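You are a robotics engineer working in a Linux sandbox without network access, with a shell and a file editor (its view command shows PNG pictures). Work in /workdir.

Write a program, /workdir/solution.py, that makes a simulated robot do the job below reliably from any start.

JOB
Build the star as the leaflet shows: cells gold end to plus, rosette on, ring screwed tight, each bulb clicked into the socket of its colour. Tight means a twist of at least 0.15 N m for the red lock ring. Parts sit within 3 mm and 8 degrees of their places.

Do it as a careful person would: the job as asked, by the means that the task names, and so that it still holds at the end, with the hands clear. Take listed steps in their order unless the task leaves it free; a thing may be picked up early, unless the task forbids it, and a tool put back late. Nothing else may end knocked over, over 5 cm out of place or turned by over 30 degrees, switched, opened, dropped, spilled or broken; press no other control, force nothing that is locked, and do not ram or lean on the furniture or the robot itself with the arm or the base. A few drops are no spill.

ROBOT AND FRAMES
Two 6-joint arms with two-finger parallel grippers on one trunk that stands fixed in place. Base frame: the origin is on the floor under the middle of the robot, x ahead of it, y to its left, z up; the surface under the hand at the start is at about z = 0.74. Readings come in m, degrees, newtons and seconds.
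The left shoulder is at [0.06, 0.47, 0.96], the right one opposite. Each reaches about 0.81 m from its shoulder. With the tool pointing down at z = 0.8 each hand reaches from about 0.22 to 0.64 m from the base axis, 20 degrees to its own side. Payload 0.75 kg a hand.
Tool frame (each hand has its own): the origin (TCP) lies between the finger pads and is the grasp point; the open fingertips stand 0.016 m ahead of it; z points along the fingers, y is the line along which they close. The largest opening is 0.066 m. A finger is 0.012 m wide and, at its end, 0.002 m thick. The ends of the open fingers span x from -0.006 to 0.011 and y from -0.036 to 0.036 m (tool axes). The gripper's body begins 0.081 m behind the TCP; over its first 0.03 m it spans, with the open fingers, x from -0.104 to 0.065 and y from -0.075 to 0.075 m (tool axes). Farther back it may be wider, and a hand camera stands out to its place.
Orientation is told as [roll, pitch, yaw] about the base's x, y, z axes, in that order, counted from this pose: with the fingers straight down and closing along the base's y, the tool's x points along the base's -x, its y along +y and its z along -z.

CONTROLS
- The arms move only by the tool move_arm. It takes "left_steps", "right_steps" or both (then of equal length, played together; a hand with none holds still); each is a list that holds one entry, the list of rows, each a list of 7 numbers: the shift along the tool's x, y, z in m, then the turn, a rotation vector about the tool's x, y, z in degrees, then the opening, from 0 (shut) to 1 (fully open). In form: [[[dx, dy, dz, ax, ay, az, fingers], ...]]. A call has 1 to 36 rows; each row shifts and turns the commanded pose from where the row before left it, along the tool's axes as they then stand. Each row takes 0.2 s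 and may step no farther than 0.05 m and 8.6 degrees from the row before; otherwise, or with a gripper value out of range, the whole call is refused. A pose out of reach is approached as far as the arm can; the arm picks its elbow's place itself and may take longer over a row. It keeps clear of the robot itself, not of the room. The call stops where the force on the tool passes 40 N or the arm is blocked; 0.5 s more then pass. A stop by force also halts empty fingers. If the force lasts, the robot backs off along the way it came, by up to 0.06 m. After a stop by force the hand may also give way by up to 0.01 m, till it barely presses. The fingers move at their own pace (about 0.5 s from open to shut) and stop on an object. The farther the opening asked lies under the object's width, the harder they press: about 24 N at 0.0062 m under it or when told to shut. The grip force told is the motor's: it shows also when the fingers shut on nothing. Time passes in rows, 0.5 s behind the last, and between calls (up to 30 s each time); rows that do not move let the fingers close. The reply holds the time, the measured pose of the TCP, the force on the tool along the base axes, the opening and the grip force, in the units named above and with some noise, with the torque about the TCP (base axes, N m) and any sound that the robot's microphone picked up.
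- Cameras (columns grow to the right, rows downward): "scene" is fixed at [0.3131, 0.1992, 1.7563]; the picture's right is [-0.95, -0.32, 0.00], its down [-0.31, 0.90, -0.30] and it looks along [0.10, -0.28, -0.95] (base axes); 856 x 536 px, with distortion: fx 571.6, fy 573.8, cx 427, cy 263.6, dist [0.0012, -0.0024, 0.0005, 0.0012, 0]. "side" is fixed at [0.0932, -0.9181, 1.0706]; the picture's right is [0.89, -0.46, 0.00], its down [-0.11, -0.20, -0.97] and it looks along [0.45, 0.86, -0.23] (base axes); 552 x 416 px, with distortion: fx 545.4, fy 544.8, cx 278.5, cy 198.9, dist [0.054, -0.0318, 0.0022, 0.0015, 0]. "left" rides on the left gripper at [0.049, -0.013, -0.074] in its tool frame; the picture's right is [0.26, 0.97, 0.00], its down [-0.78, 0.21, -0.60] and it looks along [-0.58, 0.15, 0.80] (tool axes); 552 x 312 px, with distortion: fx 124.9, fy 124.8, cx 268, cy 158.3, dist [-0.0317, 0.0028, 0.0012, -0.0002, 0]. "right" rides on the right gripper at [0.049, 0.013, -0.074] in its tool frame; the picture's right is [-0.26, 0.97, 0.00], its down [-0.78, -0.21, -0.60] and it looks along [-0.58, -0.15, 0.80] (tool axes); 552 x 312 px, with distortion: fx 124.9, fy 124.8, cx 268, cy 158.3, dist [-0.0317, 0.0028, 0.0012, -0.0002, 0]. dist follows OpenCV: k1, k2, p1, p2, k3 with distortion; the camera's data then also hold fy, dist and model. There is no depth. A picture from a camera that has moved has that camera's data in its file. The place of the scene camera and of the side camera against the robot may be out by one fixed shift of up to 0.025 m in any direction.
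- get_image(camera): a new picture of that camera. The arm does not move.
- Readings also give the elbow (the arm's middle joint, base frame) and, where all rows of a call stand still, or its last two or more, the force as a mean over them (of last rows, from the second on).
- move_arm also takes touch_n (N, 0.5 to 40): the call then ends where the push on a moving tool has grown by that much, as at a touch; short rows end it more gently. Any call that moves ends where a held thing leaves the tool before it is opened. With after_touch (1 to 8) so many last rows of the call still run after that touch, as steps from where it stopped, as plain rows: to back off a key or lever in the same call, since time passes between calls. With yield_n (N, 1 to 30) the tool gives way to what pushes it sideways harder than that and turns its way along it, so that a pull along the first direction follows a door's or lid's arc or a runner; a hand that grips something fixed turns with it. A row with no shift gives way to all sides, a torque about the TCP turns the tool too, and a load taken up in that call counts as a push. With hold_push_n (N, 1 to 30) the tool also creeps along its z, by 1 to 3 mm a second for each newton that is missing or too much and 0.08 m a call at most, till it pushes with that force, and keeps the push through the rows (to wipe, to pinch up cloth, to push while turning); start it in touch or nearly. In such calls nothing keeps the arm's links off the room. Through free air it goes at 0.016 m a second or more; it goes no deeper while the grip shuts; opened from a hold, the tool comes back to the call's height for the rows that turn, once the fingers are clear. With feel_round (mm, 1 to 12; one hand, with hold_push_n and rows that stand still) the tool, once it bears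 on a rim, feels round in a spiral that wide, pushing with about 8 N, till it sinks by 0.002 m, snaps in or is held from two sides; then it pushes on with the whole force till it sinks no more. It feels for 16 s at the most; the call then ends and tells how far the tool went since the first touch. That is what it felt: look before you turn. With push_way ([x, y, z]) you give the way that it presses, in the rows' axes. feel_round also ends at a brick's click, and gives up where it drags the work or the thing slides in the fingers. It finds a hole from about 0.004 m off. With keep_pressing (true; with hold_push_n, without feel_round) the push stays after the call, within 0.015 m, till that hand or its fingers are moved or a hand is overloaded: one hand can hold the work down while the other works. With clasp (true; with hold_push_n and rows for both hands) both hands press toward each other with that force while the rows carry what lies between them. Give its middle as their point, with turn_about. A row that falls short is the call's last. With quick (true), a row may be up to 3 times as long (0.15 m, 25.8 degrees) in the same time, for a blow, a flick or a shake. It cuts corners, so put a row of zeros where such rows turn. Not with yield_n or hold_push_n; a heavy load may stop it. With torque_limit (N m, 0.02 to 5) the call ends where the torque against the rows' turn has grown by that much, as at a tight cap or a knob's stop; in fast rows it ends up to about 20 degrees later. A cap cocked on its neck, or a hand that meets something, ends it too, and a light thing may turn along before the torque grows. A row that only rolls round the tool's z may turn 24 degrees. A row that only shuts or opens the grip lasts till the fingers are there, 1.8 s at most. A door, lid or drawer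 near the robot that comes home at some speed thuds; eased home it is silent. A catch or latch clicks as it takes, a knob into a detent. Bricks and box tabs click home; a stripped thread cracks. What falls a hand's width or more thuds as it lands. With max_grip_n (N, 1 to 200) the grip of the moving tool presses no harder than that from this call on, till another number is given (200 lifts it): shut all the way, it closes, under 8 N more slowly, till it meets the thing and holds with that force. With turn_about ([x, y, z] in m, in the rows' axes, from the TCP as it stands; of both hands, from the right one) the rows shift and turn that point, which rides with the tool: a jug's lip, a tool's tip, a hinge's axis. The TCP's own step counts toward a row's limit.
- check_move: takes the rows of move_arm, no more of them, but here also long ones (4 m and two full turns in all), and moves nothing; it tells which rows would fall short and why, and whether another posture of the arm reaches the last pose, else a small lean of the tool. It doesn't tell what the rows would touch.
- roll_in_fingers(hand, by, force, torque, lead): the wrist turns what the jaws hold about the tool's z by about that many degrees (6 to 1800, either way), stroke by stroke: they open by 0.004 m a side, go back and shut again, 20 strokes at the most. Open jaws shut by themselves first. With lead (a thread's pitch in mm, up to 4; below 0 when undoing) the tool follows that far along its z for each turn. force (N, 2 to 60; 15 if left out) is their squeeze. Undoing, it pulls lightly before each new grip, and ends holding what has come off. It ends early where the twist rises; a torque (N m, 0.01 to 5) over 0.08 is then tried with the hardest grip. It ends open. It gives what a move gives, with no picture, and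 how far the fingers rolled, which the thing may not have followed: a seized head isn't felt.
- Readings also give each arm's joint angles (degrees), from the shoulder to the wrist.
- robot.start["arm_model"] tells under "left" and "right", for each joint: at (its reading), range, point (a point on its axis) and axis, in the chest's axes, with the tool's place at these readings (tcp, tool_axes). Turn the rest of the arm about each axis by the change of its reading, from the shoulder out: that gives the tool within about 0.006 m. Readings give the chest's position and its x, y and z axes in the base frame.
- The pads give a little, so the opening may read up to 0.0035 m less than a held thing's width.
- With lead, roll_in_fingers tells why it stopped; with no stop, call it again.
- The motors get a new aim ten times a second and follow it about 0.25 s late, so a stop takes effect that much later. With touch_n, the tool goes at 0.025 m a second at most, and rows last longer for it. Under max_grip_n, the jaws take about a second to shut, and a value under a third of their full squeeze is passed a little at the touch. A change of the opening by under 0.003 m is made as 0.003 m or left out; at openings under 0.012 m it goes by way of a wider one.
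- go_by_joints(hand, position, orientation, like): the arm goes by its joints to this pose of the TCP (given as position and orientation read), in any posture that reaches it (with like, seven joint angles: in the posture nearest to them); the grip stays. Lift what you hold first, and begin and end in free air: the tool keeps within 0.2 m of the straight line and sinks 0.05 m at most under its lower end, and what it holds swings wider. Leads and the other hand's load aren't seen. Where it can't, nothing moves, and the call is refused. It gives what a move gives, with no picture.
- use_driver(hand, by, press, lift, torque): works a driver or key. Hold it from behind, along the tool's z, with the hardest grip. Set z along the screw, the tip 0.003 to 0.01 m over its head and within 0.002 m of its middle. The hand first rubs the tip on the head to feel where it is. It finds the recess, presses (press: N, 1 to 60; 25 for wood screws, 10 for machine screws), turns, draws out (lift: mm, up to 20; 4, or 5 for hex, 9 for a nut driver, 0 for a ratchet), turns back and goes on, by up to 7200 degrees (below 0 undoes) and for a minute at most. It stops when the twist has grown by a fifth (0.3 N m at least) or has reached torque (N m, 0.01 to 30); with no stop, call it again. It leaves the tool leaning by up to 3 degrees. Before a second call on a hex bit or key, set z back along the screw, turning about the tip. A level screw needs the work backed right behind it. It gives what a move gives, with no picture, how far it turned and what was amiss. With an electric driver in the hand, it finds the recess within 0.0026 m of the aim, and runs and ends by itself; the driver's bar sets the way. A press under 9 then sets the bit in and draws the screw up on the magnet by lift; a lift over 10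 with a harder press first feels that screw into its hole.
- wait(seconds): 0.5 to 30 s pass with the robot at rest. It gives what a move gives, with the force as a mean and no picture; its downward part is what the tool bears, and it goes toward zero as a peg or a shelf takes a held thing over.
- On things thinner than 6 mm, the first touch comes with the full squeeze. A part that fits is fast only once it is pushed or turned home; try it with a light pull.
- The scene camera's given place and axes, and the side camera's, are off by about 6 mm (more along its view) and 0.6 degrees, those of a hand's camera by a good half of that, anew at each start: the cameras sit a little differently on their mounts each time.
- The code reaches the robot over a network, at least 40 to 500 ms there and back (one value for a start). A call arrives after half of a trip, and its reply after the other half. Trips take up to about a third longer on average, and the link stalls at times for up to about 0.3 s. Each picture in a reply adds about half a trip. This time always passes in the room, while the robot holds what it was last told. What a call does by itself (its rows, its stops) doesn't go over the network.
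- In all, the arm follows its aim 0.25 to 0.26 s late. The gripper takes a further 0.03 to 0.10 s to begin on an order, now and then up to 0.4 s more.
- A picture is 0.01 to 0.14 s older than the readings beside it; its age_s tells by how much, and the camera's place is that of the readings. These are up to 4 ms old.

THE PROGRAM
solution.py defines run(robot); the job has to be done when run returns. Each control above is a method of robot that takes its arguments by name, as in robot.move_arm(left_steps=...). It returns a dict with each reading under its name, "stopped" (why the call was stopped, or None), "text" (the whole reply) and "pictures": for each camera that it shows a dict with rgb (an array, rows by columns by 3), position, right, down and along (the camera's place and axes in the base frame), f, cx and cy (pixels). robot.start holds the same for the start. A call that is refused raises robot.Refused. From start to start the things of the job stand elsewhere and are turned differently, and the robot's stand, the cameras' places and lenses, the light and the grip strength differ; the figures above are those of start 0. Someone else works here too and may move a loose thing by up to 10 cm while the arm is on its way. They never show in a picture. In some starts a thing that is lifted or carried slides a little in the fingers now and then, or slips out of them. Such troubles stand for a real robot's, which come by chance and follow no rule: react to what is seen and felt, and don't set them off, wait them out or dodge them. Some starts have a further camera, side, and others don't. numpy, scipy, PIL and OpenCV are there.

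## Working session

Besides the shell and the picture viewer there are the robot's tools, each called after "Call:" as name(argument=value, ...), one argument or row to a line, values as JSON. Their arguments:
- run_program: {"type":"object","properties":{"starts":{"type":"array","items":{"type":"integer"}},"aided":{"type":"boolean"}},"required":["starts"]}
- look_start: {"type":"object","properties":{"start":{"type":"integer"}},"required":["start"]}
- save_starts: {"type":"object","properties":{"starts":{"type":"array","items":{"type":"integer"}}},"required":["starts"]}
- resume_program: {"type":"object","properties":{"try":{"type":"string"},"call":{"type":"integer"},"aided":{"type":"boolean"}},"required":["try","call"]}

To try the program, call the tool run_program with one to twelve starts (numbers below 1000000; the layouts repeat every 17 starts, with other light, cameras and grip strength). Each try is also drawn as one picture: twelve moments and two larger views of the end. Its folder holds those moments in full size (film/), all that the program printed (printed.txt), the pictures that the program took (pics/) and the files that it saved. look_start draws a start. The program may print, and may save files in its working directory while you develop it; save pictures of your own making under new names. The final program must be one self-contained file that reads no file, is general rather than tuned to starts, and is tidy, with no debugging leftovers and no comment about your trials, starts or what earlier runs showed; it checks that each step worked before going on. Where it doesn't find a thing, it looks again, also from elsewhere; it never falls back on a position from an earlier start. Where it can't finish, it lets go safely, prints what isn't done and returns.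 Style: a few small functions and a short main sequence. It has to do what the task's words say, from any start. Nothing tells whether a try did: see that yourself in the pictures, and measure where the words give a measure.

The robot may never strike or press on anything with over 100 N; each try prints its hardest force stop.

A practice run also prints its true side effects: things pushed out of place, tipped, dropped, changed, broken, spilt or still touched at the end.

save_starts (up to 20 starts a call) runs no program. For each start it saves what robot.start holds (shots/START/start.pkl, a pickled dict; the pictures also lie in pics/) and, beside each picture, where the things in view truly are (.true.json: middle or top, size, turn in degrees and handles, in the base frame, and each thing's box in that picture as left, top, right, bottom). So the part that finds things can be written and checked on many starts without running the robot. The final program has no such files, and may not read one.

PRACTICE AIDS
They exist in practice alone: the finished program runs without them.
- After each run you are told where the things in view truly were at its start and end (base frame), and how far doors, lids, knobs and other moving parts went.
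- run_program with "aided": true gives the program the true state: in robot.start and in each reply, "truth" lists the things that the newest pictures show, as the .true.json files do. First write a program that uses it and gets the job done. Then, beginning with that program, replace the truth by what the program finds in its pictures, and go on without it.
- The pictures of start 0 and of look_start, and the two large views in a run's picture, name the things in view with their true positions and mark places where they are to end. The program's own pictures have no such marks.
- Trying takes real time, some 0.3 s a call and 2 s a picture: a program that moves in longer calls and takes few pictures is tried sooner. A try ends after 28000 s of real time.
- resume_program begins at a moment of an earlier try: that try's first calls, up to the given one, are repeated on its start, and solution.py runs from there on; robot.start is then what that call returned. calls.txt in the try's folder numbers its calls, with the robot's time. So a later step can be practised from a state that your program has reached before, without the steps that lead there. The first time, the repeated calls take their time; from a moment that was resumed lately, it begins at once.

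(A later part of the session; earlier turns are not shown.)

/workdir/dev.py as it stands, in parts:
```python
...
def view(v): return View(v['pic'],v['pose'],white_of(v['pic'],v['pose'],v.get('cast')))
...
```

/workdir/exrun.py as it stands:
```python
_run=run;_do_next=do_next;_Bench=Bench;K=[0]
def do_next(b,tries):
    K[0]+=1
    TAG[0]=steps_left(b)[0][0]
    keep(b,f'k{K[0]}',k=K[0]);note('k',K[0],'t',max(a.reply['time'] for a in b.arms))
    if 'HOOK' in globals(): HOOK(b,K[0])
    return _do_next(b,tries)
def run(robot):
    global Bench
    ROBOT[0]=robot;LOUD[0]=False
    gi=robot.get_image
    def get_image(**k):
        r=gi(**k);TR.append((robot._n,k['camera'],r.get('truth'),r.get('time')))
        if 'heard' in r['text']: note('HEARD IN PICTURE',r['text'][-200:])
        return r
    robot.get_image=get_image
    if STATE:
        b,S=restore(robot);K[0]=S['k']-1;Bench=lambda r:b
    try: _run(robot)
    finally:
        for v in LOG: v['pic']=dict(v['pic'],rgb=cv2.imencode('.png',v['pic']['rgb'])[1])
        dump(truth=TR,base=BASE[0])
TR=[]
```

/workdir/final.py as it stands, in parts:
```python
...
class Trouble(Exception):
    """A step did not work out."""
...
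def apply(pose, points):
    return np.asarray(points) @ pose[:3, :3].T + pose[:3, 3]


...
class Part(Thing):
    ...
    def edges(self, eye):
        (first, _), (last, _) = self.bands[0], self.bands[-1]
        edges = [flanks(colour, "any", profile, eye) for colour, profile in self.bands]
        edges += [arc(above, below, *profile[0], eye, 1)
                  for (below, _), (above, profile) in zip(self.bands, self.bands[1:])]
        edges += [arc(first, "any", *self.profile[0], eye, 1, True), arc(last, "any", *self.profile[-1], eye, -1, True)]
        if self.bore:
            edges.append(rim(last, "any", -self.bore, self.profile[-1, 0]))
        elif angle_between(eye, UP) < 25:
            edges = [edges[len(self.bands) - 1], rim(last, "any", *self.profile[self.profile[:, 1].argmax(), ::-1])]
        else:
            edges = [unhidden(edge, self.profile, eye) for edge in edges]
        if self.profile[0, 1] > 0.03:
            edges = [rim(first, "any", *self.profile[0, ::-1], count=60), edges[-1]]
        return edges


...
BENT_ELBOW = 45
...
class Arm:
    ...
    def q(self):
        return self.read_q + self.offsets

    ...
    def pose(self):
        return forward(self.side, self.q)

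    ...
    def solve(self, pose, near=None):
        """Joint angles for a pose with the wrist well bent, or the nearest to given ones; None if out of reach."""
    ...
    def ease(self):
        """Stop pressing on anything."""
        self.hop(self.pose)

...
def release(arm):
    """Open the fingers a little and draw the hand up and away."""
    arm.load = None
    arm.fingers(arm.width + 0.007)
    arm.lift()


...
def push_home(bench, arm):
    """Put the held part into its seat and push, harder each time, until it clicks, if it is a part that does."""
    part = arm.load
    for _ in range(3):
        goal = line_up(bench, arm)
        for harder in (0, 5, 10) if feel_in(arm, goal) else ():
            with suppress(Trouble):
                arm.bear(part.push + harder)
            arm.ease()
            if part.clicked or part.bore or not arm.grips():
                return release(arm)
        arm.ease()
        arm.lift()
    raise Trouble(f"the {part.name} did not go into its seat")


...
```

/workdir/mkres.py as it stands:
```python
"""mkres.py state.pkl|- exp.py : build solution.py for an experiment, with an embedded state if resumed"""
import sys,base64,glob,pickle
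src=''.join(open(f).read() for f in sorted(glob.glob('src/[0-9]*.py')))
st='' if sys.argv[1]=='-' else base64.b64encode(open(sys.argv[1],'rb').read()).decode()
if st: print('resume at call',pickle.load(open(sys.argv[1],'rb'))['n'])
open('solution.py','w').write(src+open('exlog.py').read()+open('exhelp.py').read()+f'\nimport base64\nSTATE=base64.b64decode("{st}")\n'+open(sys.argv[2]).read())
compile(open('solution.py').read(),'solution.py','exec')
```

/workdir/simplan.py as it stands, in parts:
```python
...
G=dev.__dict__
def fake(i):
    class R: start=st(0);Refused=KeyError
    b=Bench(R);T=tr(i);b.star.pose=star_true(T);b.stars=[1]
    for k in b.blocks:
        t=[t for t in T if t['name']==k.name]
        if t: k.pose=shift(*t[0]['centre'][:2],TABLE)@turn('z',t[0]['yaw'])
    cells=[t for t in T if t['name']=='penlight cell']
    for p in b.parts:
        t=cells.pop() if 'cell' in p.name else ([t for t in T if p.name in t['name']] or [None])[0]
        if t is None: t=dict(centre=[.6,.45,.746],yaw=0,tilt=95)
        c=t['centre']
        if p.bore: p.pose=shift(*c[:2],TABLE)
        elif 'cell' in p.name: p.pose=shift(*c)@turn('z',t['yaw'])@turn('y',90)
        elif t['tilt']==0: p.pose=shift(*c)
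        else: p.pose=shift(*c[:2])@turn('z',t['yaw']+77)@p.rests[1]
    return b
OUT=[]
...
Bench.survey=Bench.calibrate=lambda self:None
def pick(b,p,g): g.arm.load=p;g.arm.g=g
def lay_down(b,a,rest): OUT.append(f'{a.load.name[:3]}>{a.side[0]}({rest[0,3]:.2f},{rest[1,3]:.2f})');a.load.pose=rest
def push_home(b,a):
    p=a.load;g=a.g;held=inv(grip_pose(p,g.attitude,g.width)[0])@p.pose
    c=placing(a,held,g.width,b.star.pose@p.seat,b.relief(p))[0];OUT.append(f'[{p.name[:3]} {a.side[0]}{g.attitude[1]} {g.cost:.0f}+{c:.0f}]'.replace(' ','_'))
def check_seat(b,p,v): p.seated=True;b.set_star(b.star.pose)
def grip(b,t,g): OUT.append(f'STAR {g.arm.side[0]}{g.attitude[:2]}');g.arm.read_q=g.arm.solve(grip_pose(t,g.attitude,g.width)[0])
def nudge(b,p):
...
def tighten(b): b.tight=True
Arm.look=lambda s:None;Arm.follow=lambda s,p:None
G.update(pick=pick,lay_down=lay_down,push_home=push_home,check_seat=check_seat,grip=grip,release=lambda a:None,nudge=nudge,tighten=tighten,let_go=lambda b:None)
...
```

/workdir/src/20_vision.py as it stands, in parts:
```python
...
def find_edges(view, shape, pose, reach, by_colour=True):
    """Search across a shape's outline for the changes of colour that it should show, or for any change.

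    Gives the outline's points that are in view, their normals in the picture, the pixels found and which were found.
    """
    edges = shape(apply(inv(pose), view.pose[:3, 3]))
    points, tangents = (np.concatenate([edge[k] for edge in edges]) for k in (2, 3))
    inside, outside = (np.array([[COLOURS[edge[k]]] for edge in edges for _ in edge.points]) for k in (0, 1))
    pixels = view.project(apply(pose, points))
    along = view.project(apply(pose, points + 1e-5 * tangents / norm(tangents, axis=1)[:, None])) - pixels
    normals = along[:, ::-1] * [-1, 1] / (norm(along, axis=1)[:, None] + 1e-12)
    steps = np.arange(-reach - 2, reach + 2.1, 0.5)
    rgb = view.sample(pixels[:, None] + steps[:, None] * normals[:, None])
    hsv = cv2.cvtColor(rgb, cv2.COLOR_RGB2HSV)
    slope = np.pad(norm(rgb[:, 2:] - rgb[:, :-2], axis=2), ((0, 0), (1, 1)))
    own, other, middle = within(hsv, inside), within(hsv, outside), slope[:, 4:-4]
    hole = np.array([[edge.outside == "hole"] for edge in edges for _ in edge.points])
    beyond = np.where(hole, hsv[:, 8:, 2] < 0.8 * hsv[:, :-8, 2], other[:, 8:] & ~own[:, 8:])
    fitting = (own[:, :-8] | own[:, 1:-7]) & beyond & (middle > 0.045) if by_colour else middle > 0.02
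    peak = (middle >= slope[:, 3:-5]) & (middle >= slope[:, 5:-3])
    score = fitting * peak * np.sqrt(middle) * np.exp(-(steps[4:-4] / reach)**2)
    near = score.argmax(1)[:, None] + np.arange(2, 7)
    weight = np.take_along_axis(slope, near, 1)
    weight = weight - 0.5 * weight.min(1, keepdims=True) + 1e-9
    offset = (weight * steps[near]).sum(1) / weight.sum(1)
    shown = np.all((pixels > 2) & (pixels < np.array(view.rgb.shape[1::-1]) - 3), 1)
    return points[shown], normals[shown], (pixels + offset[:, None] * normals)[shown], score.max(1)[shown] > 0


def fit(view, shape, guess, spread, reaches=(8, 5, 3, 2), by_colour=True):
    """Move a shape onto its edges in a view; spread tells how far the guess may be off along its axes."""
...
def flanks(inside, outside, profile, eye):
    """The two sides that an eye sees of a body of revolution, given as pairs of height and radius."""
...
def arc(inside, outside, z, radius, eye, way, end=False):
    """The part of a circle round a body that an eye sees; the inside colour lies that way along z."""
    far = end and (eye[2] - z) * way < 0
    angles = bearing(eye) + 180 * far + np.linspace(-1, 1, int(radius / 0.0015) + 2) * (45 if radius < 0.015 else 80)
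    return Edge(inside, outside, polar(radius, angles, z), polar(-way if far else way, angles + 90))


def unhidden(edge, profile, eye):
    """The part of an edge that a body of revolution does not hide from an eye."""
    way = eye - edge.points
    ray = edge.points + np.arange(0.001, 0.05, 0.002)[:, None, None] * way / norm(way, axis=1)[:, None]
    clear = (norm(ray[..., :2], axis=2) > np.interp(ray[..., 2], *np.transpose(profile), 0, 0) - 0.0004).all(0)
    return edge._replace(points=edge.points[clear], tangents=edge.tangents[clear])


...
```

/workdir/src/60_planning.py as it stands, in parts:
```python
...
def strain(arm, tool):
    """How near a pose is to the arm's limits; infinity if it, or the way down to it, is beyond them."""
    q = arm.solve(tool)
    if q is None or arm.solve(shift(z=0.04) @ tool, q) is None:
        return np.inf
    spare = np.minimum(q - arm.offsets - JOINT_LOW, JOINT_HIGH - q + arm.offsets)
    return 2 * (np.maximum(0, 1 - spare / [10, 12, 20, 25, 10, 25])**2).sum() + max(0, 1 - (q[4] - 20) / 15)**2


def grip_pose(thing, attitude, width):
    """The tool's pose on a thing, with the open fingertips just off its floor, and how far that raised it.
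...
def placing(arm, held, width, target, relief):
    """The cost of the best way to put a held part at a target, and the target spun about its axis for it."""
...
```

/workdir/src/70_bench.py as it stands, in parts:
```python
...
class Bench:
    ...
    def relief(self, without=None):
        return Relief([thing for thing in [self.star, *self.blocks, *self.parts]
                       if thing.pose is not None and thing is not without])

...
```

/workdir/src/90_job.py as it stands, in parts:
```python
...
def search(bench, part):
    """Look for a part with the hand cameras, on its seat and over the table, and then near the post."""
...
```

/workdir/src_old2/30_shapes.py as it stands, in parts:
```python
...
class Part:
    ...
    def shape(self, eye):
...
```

View /workdir/v/a.png

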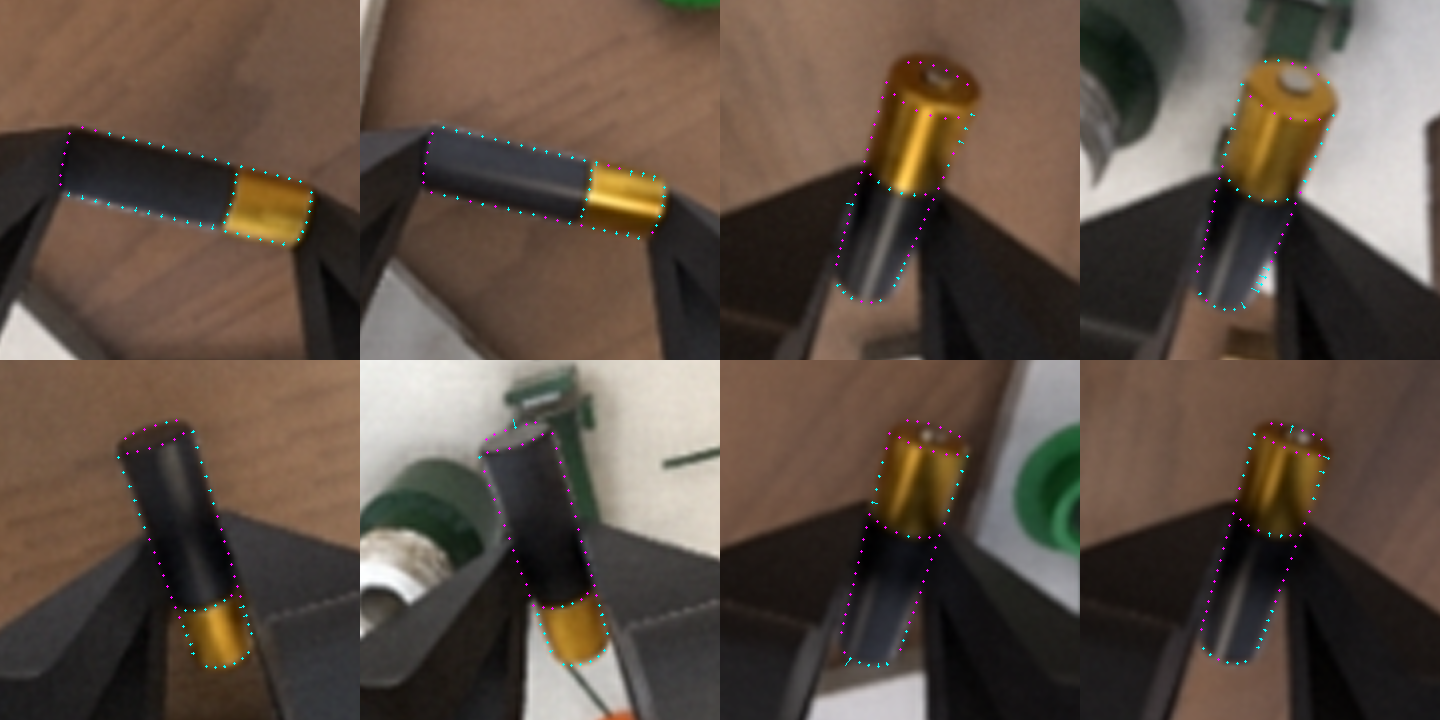

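```bash
cd /workdir && grep -H "pressed" runs/0{37,42,49}_*/notes.txt | python3 -c "
import sys,re
L=[l.strip() for l in sys.stdin];prev=False;n=0
for l in L:
    m=re.search(r'start(\d+)/notes.txt:\[(\d+)\]\s+pressed \[([^\]]*)\] \[([^\]]*)\] (\w+) \[([^\]]*)\]',l);f=float(m[6].split(',')[2]);n+=1
    bad=m[5]=='False' and f>12.5
    if (bad or prev) and m[1]!='113': print(m[1],m[2],m[3].split()[2],m[4].split()[2],m[5],f,end=' | ')
    prev=bad
print(n)" | cut -c1-2500
```

```text
Traceback (most recent call last):
  File "<string>", line 5, in <module>
    m=re.search(r'start(\d+)/notes.txt:\[(\d+)\]\s+pressed \[([^\]]*)\] \[([^\]]*)\] (\w+) \[([^\]]*)\]',l);f=float(m[6].split(',')[2]);n+=1
                                                                                                                    ~^^^
TypeError: 'NoneType' object is not subscriptable
```

```bash
cd /workdir && grep -H "pressed" runs/0{37,42,49}_*/notes.txt | python3 -c "
import sys,re
L=[l.strip() for l in sys.stdin];prev=False;n=0
for l in L:
    m=re.search(r'start(\d+)/notes.txt:\[(\d+)\]\s+pressed \[([^\]]*)\] \[([^\]]*)\] (\w+) \[([^\]]*)\]',l)
    if not m: continue
    f=float(m[6].split(',')[2]);n+=1
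    bad=m[5]=='False' and f>12.5
    if (bad or prev) and m[1]!='113': print(m[1],m[2],m[3].split()[2],m[4].split()[2],m[5],f,end=' | ')
    prev=bad
print(n,len(L))" | cut -c1-2500
```

```text
17 424 6.5 -0.6 False 14.2 | 17 426 0.2 -2. True 19.6 | 18 167 3.3 -1. False 15.1 | 20 110 4.6 -3.8 True 13.3 | 20 182 0.9 0.6 False 13.4 | 20 294 1.4 -0.2 True 19.1 | 21 92 5.3 -1.1 False 13.9 | 21 94 -1.3 -2.9 False 19.6 | 21 96 -3.3 -6.7 True 19.8 | 21 182 0.2 0.3 False 13.4 | 21 276 0.2 -1.3 True 19.1 | 23 361 2.2 -0.8 False 15.9 | 23 363 -0.3 -1.9 True 20.2 | 100 396 6.9 0.5 False 14.1 | 100 398 1. -0.7 True 18.9 | 110 145 2. -3.1 False 12.7 | 110 147 -3. -4.4 True 19.7 | 110 215 0.6 0.5 False 14.9 | 110 332 2.8 1.2 True 20.4 | 111 164 4.2 1.1 False 14.9 | 111 166 1. -3. True 19.5 | 111 210 0.4 0.1 False 13.2 | 111 234 -0.3 -0.5 False 8.4 | 112 390 0.6 -0.6 False 15.9 | 112 461 0.9 -0.7 True 18.4 | 114 209 0.1 -0.1 False 13.1 | 114 231 1.2 0.8 False 10.8 | 115 204 -0.1 -0.2 False 14.7 | 115 318 2.9 0.8 True 20.0 | 225 158 0.1 0.2 False 16.4 | 225 252 1.5 0. True 15.9 | 153 222
```

```bash
cd /workdir && python3 - <<'EOF'
def sub(path, a, b):
    s = open(path).read()
    assert s.count(a) == 1, (path, a, s.count(a))
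    open(path, 'w').write(s.replace(a, b))
sub('src/30_shapes.py', '''        edges = [flanks(colour, "any", profile, eye) for colour, profile in self.bands]
''', '''        ends = (first, *self.profile[0], 1), (last, *self.profile[-1], -1)
        edges = [flanks(colour, "any", profile, eye) for colour, profile in self.bands]
''')
sub('src/30_shapes.py', '''        edges += [arc(first, "any", *self.profile[0], eye, 1, True), arc(last, "any", *self.profile[-1], eye, -1, True)]
''', '''        edges += [arc(colour, "any", z, radius, eye, way, True) for colour, z, radius, way in ends]
''')
sub('src/30_shapes.py', '''            edges = [unhidden(edge, self.profile, eye) for edge in edges]
''', '''            edges += [arc(colour, colour, z, radius, eye, way)
                      for colour, z, radius, way in ends if radius > 0.006 and (z - eye[2]) * way > 0.004]
            edges = [unhidden(edge, self.profile, eye) for edge in edges]
''')
sub('src/20_vision.py', '''    edges = shape(apply(inv(pose), view.pose[:3, 3]))
''', '''    edges = [edge for edge in shape(apply(inv(pose), view.pose[:3, 3])) if edge.inside != edge.outside or not by_colour]
''')
sub('src/80_handling.py', '''                return release(arm)
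        arm.ease()
''', '''                return release(arm)
            if (arm.pose - goal)[2, 3] < -0.006:
                raise Trouble(f"the {part.name} slid up in the fingers")
        arm.ease()
''')
sub('src/60_planning.py', '''    return 2 * (np.maximum(0, 1 - spare / [10, 12, 20, 25, 10, 25])**2).sum() + max(0, 1 - (q[4] - 20) / 15)**2
''', '''    stretch, wrist = max(0, BENT_ELBOW + 5 - q[2]) / 11, max(0, 35 - q[4]) / 15
    return 2 * (np.maximum(0, 1 - spare / [10, 12, 20, 25, 10, 25])**2).sum() + stretch**2 + wrist**2
''')
EOF
python3 build.py final.py | grep -v "unused local"; tail -n +40 simplan.py; cat sp_a.txt | head -4 | cut -c1-330
```

```text
unused globals set()
unread attrs set()
unused methods set()
1603 lines; longest 120 ; over 120: 0
    tries=Counter()
    while steps_left(b) and max(tries.values(),default=0)<12:
        h=b.home;do_next(b,tries)
        if b.home is not h: h=b.home;OUT.append(f'->({h[0,3]:.3f},{h[1,3]:.3f},{(bearing(h[:,0])+18-bearing(SHOULDER["right"]-h[:3,3])+36)%72-36:.0f}) blocks:{len(in_the_way(b.blocks,swept([h],.003)))}')
    return [n for n,_ in steps_left(b)]
if __name__=='__main__':
  for i in map(int,sys.argv[1:]):
    b=fake(i);OUT.clear();t0=time.time();left=play(b)
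    print(i,f'{time.time()-t0:.0f}s',' '.join(OUT),left or '',flush=True)
0 34s STAR r(60, 35) ->(0.405,0.010,-8) blocks:0 fir>l(0.25,-0.04) [fir_r30_3+2] [sec_l0_2+1] [ros_l45_4+1] [rin_l0_1+0] [whi_r-35_1+1] gre>r(0.41,-0.20) [gre_r-35_2+1] yel>r(0.45,-0.20) [yel_r-40_2+1] [blu_r-40_2+1] [red_r-35_1+1] ora>r(0.49,-0.52) [ora_r-40_2+1] 
1 26s whi>l(0.29,0.16) ora>r(0.49,-0.44) STAR l(320, 25) ->(0.405,0.025,8) blocks:0 [fir_l0_2+1] [sec_l15_3+1] [ros_l15_1+0] [rin_l0_1+0] [whi_l-30_2+1] [red_r-40_2+3] [yel_r-40_2+1] [ora_r-40_3+1] gre>r(0.49,-0.44) [gre_r-40_3+1] blu>r(0.49,-0.40) [blu_r-40_2+1] 
2 9s STAR r(20, 25) ->(0.405,0.010,8) blocks:0 [fir_l-15_3+1] [sec_l-15_3+2] [ros_l25_2+0] [rin_l0_1+0] [whi_r-40_2+1] [gre_r-40_2+2] [blu_r-40_3+1] yel>r(0.49,-0.40) [yel_r-40_3+1] [ora_r-40_2+1] [red_r-40_2+1] 
3 8s STAR r(20, 15) ->(0.405,0.010,8) blocks:0 [fir_l-15_3+1] [sec_l0_2+1] [ros_l35_2+0] [rin_l0_1+0] whi>r(0.41,-0.20) [whi_r-40_2+1] [gre_r-40_2+2] [blu_r-40_2+1] [yel_r-40_2+1] [ora_r-35_2+1] [red_r-35_1+1] 
```

```bash
cd /workdir && sed -i 's/b.stars=\[1\]$/b.stars=[1];b.bare=np.True_/' simplan.py && python3 - <<'EOF'
s=open('/workdir/simplan.py').read()
s=s.replace("def pick(b,p,g): g.arm.load=p;g.arm.g=g","""def el(a,tool):
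    q=a.solve(tool)
    if q[2]<42: OUT.append(f'E{q[2]:.0f}!')
def pick(b,p,g): g.arm.load=p;g.arm.g=g;g.arm.held=inv(grip_pose(p,g.attitude,g.width)[0])@p.pose;el(g.arm,grip_pose(p,g.attitude,g.width)[0])""")
s=s.replace("a.load.pose=rest","el(a,placing(a,a.held,a.g.width,rest,b.relief(a.load))[1]@inv(a.held));a.load.pose=rest")
s=s.replace("c=placing(a,held,g.width,b.star.pose@p.seat,b.relief(p))[0];","c,t=placing(a,held,g.width,b.star.pose@p.seat,b.relief(p));el(a,t@inv(held));")
s=s.replace("OUT.append(f'STAR","el(g.arm,grip_pose(t,g.attitude,g.width)[0]);OUT.append(f'STAR")
s=s.replace("if __name__=='__main__':","""import os
if os.environ.get('OLD'):
    import inspect;src=open('src_old7/60_planning.py').read();exec(src[src.index('def strain'):src.index('def grip_pose')],G);strain=G['strain']
if __name__=='__main__':""")
open('/workdir/simplan.py','w').write(s)
EOF
export OMP_NUM_THREADS=1 OPENBLAS_NUM_THREADS=1; (OLD=1 python3 simplan.py $(seq 0 16) > sp_old.txt 2>&1 & python3 simplan.py $(seq 0 16) > sp_new.txt 2>&1; wait); for f in sp_old.txt sp_new.txt; do echo $f; python3 - $f <<'EOF'
import re,sys
for l in open(sys.argv[1]):
    w=l.split();print(w[0],w[1],'moves',l.count('>')-l.count('->'),' '.join(re.findall(r'E\d+! \S+|NUDGE \S+|STAR \S+ \S+|While.*|\[.fit.*',l))[:200])
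EOF
done
```

```text
sp_old.txt
Traceback (most moves 0 
File "/workdir/simplan.py", moves 1 
sp_new.txt
Traceback (most moves 0 
File "/workdir/simplan.py", moves 1 Traceback (most recent call last):
  File "<stdin>", line 3, in <module>
IndexError: list index out of range
Traceback (most recent call last):
  File "<stdin>", line 3, in <module>
IndexError: list index out of range
```

```bash
cd /workdir && tail -8 sp_new.txt; tail -4 sp_old.txt
```

```text
    ~~~~~~~~~~~~~~^^
  File "/workdir/src/50_arm.py", line 185, in ease
    self.hop(self.pose)
    ~~~~~~~~^^^^^^^^^^^
  File "/workdir/src/50_arm.py", line 175, in hop
    reply = self.robot.go_by_joints(hand=self.side, position=command[:3, 3].tolist(),
            ^^^^^^^^^^^^^^^^^^^^^^^
AttributeError: type object 'R' has no attribute 'go_by_joints'
  File "/workdir/src/50_arm.py", line 175, in hop
    reply = self.robot.go_by_joints(hand=self.side, position=command[:3, 3].tolist(),
            ^^^^^^^^^^^^^^^^^^^^^^^
AttributeError: type object 'R' has no attribute 'go_by_joints'
```

```bash
cd /workdir; grep -n "stretch\|slid up\|edge.inside" src/*.py | cut -c1-160; sed -i 's/^Arm.look=lambda s:None;/Arm.ease=lambda s:None;Arm.look=lambda s:None;/' simplan.py && cat > spsum.py <<'EOF'
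import re,sys
for f in sys.argv[1:]:
  print(f)
  for l in open(f):
    w=l.split()+['','']
    print(w[0],w[1],'moves',l.count('>')-l.count('->'),' '.join(re.findall(r'E\d+! \S+|NUDGE \S+|STAR \S+ \S+|While.*|\[.fit.*',l))[:200])
EOF
export OMP_NUM_THREADS=1 OPENBLAS_NUM_THREADS=1; (OLD=1 timeout 550 python3 simplan.py $(seq 0 16) > sp_old.txt 2>&1 & timeout 550 python3 simplan.py $(seq 0 16) > sp_new.txt 2>&1; wait); python3 spsum.py sp_old.txt sp_new.txt
```

```text
src/20_vision.py:73:    edges = [edge for edge in shape(apply(inv(pose), view.pose[:3, 3])) if edge.inside != edge.outside or not by_colour]
src/60_planning.py:53:    stretch, wrist = max(0, BENT_ELBOW + 5 - q[2]) / 11, max(0, 35 - q[4]) / 15
src/60_planning.py:54:    return 2 * (np.maximum(0, 1 - spare / [10, 12, 20, 25, 10, 25])**2).sum() + stretch**2 + wrist**2
src/80_handling.py:170:                raise Trouble(f"the {part.name} slid up in the fingers")
sp_old.txt
0 18s moves 3 STAR r(60, 35)
1 18s moves 4 STAR l(320, 25) E41! blu>r(0.49,-0.40)
2 5s moves 1 STAR r(20, 25)
3 4s moves 1 STAR r(20, 15)
4 7s moves 2 STAR r(20, 25) E39! [rin_l0_1+0]
5 13s moves 4 STAR l(340, 25)
6 17s moves 5 E41! STAR
7 22s moves 5 STAR r(40, 35) E40! [fir_l0_2+1] E40! whi>r(0.41,-0.20)
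8 17s moves 5 STAR l(340, 35) E39! [ora_r-35_1+3]
9 18s moves 5 STAR l(0, 35)
10 14s moves 3 STAR r(20, 25) E41! E34!
11 13s moves 4 E39! yel>l(0.29,0.16) STAR l(320, 35)
12 20s moves 4 STAR r(40, 25)
13 19s moves 5 E41! STAR
14 12s moves 4 STAR l(320, 35)
15 30s moves 5 STAR l(300, 45) E39! [rin_l0_1+0]
16 9s moves 2 STAR l(320, 25)
sp_new.txt
0 19s moves 3 STAR r(60, 35)
1 19s moves 4 STAR l(320, 25) E41! blu>r(0.49,-0.40)
2 5s moves 1 STAR r(20, 25)
3 4s moves 1 STAR r(20, 15)
4 7s moves 2 STAR r(20, 25)
5 14s moves 4 STAR l(0, 35)
6 20s moves 5 STAR r(40, 35)
7 22s moves 5 STAR r(40, 35)
8 17s moves 5 STAR l(340, 35)
9 18s moves 5 STAR l(0, 35)
10 16s moves 4 STAR r(20, 25)
11 13s moves 4 STAR l(320, 35)
12 21s moves 4 STAR r(40, 25)
13 20s moves 5 STAR r(60, 45)
14 12s moves 4 STAR l(340, 45)
15 28s moves 5 STAR l(300, 45)
16 6s moves 2 STAR l(320, 25)
```

```bash
cd /workdir; for f in sp_old.txt sp_new.txt; do grep -o "\[ros_[^]]*\]\|ros>[lr]\|rin>[lr]" $f | tr '\n' ' '; echo; done; grep "^10 \|^8 " sp_new.txt | cut -c1-420; python3 mkres.py - exrun.py; python3 -c "import solution"
```

```text
[ros_l45_4+1] [ros_l15_1+0] [ros_l25_2+0] [ros_l35_2+0] [ros_l25_1+0] [ros_l0_1+0] [ros_l25_1+0] [ros_l35_2+0] [ros_l25_1+0] [ros_l15_1+0] [ros_l35_2+0] [ros_l25_1+0] [ros_l25_2+0] [ros_l25_1+0] [ros_l15_1+0] [ros_l35_2+0] [ros_l0_1+0] 
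[ros_l45_4+1] [ros_l25_1+0] [ros_l25_2+0] [ros_l35_2+0] [ros_l25_1+0] [ros_l0_1+0] [ros_l25_1+0] [ros_l35_2+0] [ros_l25_1+0] [ros_l15_1+0] [ros_l35_2+0] [ros_l25_1+0] [ros_l25_2+0] [ros_l25_1+0] [ros_l15_1+0] [ros_l35_2+0] [ros_l0_1+0] 
8 17s blu>r(0.49,-0.40) ora>r(0.25,-0.08) sec>r(0.41,-0.16) STAR l(340, 35) ->(0.405,0.025,8) blocks:0 [fir_l0_2+1] [sec_r0_2+1] [ros_l25_1+0] [rin_l15_1+0] whi>r(0.49,-0.52) [whi_r-40_2+1] [ora_r-35_1+3] [red_r-35_1+2] [blu_r-40_3+1] yel>r(0.49,-0.44) [yel_r-40_3+1] [gre_r-40_2+1] 
10 16s STAR r(20, 25) ->(0.405,0.010,0) blocks:0 fir>l(0.45,0.24) [fir_l15_3+1] sec>r(0.33,0.12) [sec_l0_2+1] [ros_l35_2+0] [rin_l0_1+0] [whi_r-40_2+1] [gre_r-40_2+1] [blu_r-40_2+1] ora>r(0.45,-0.24) [ora_r-40_2+1] [yel_r-30_1+2] red>r(0.41,-0.20) [red_r-40_2+1] 
```

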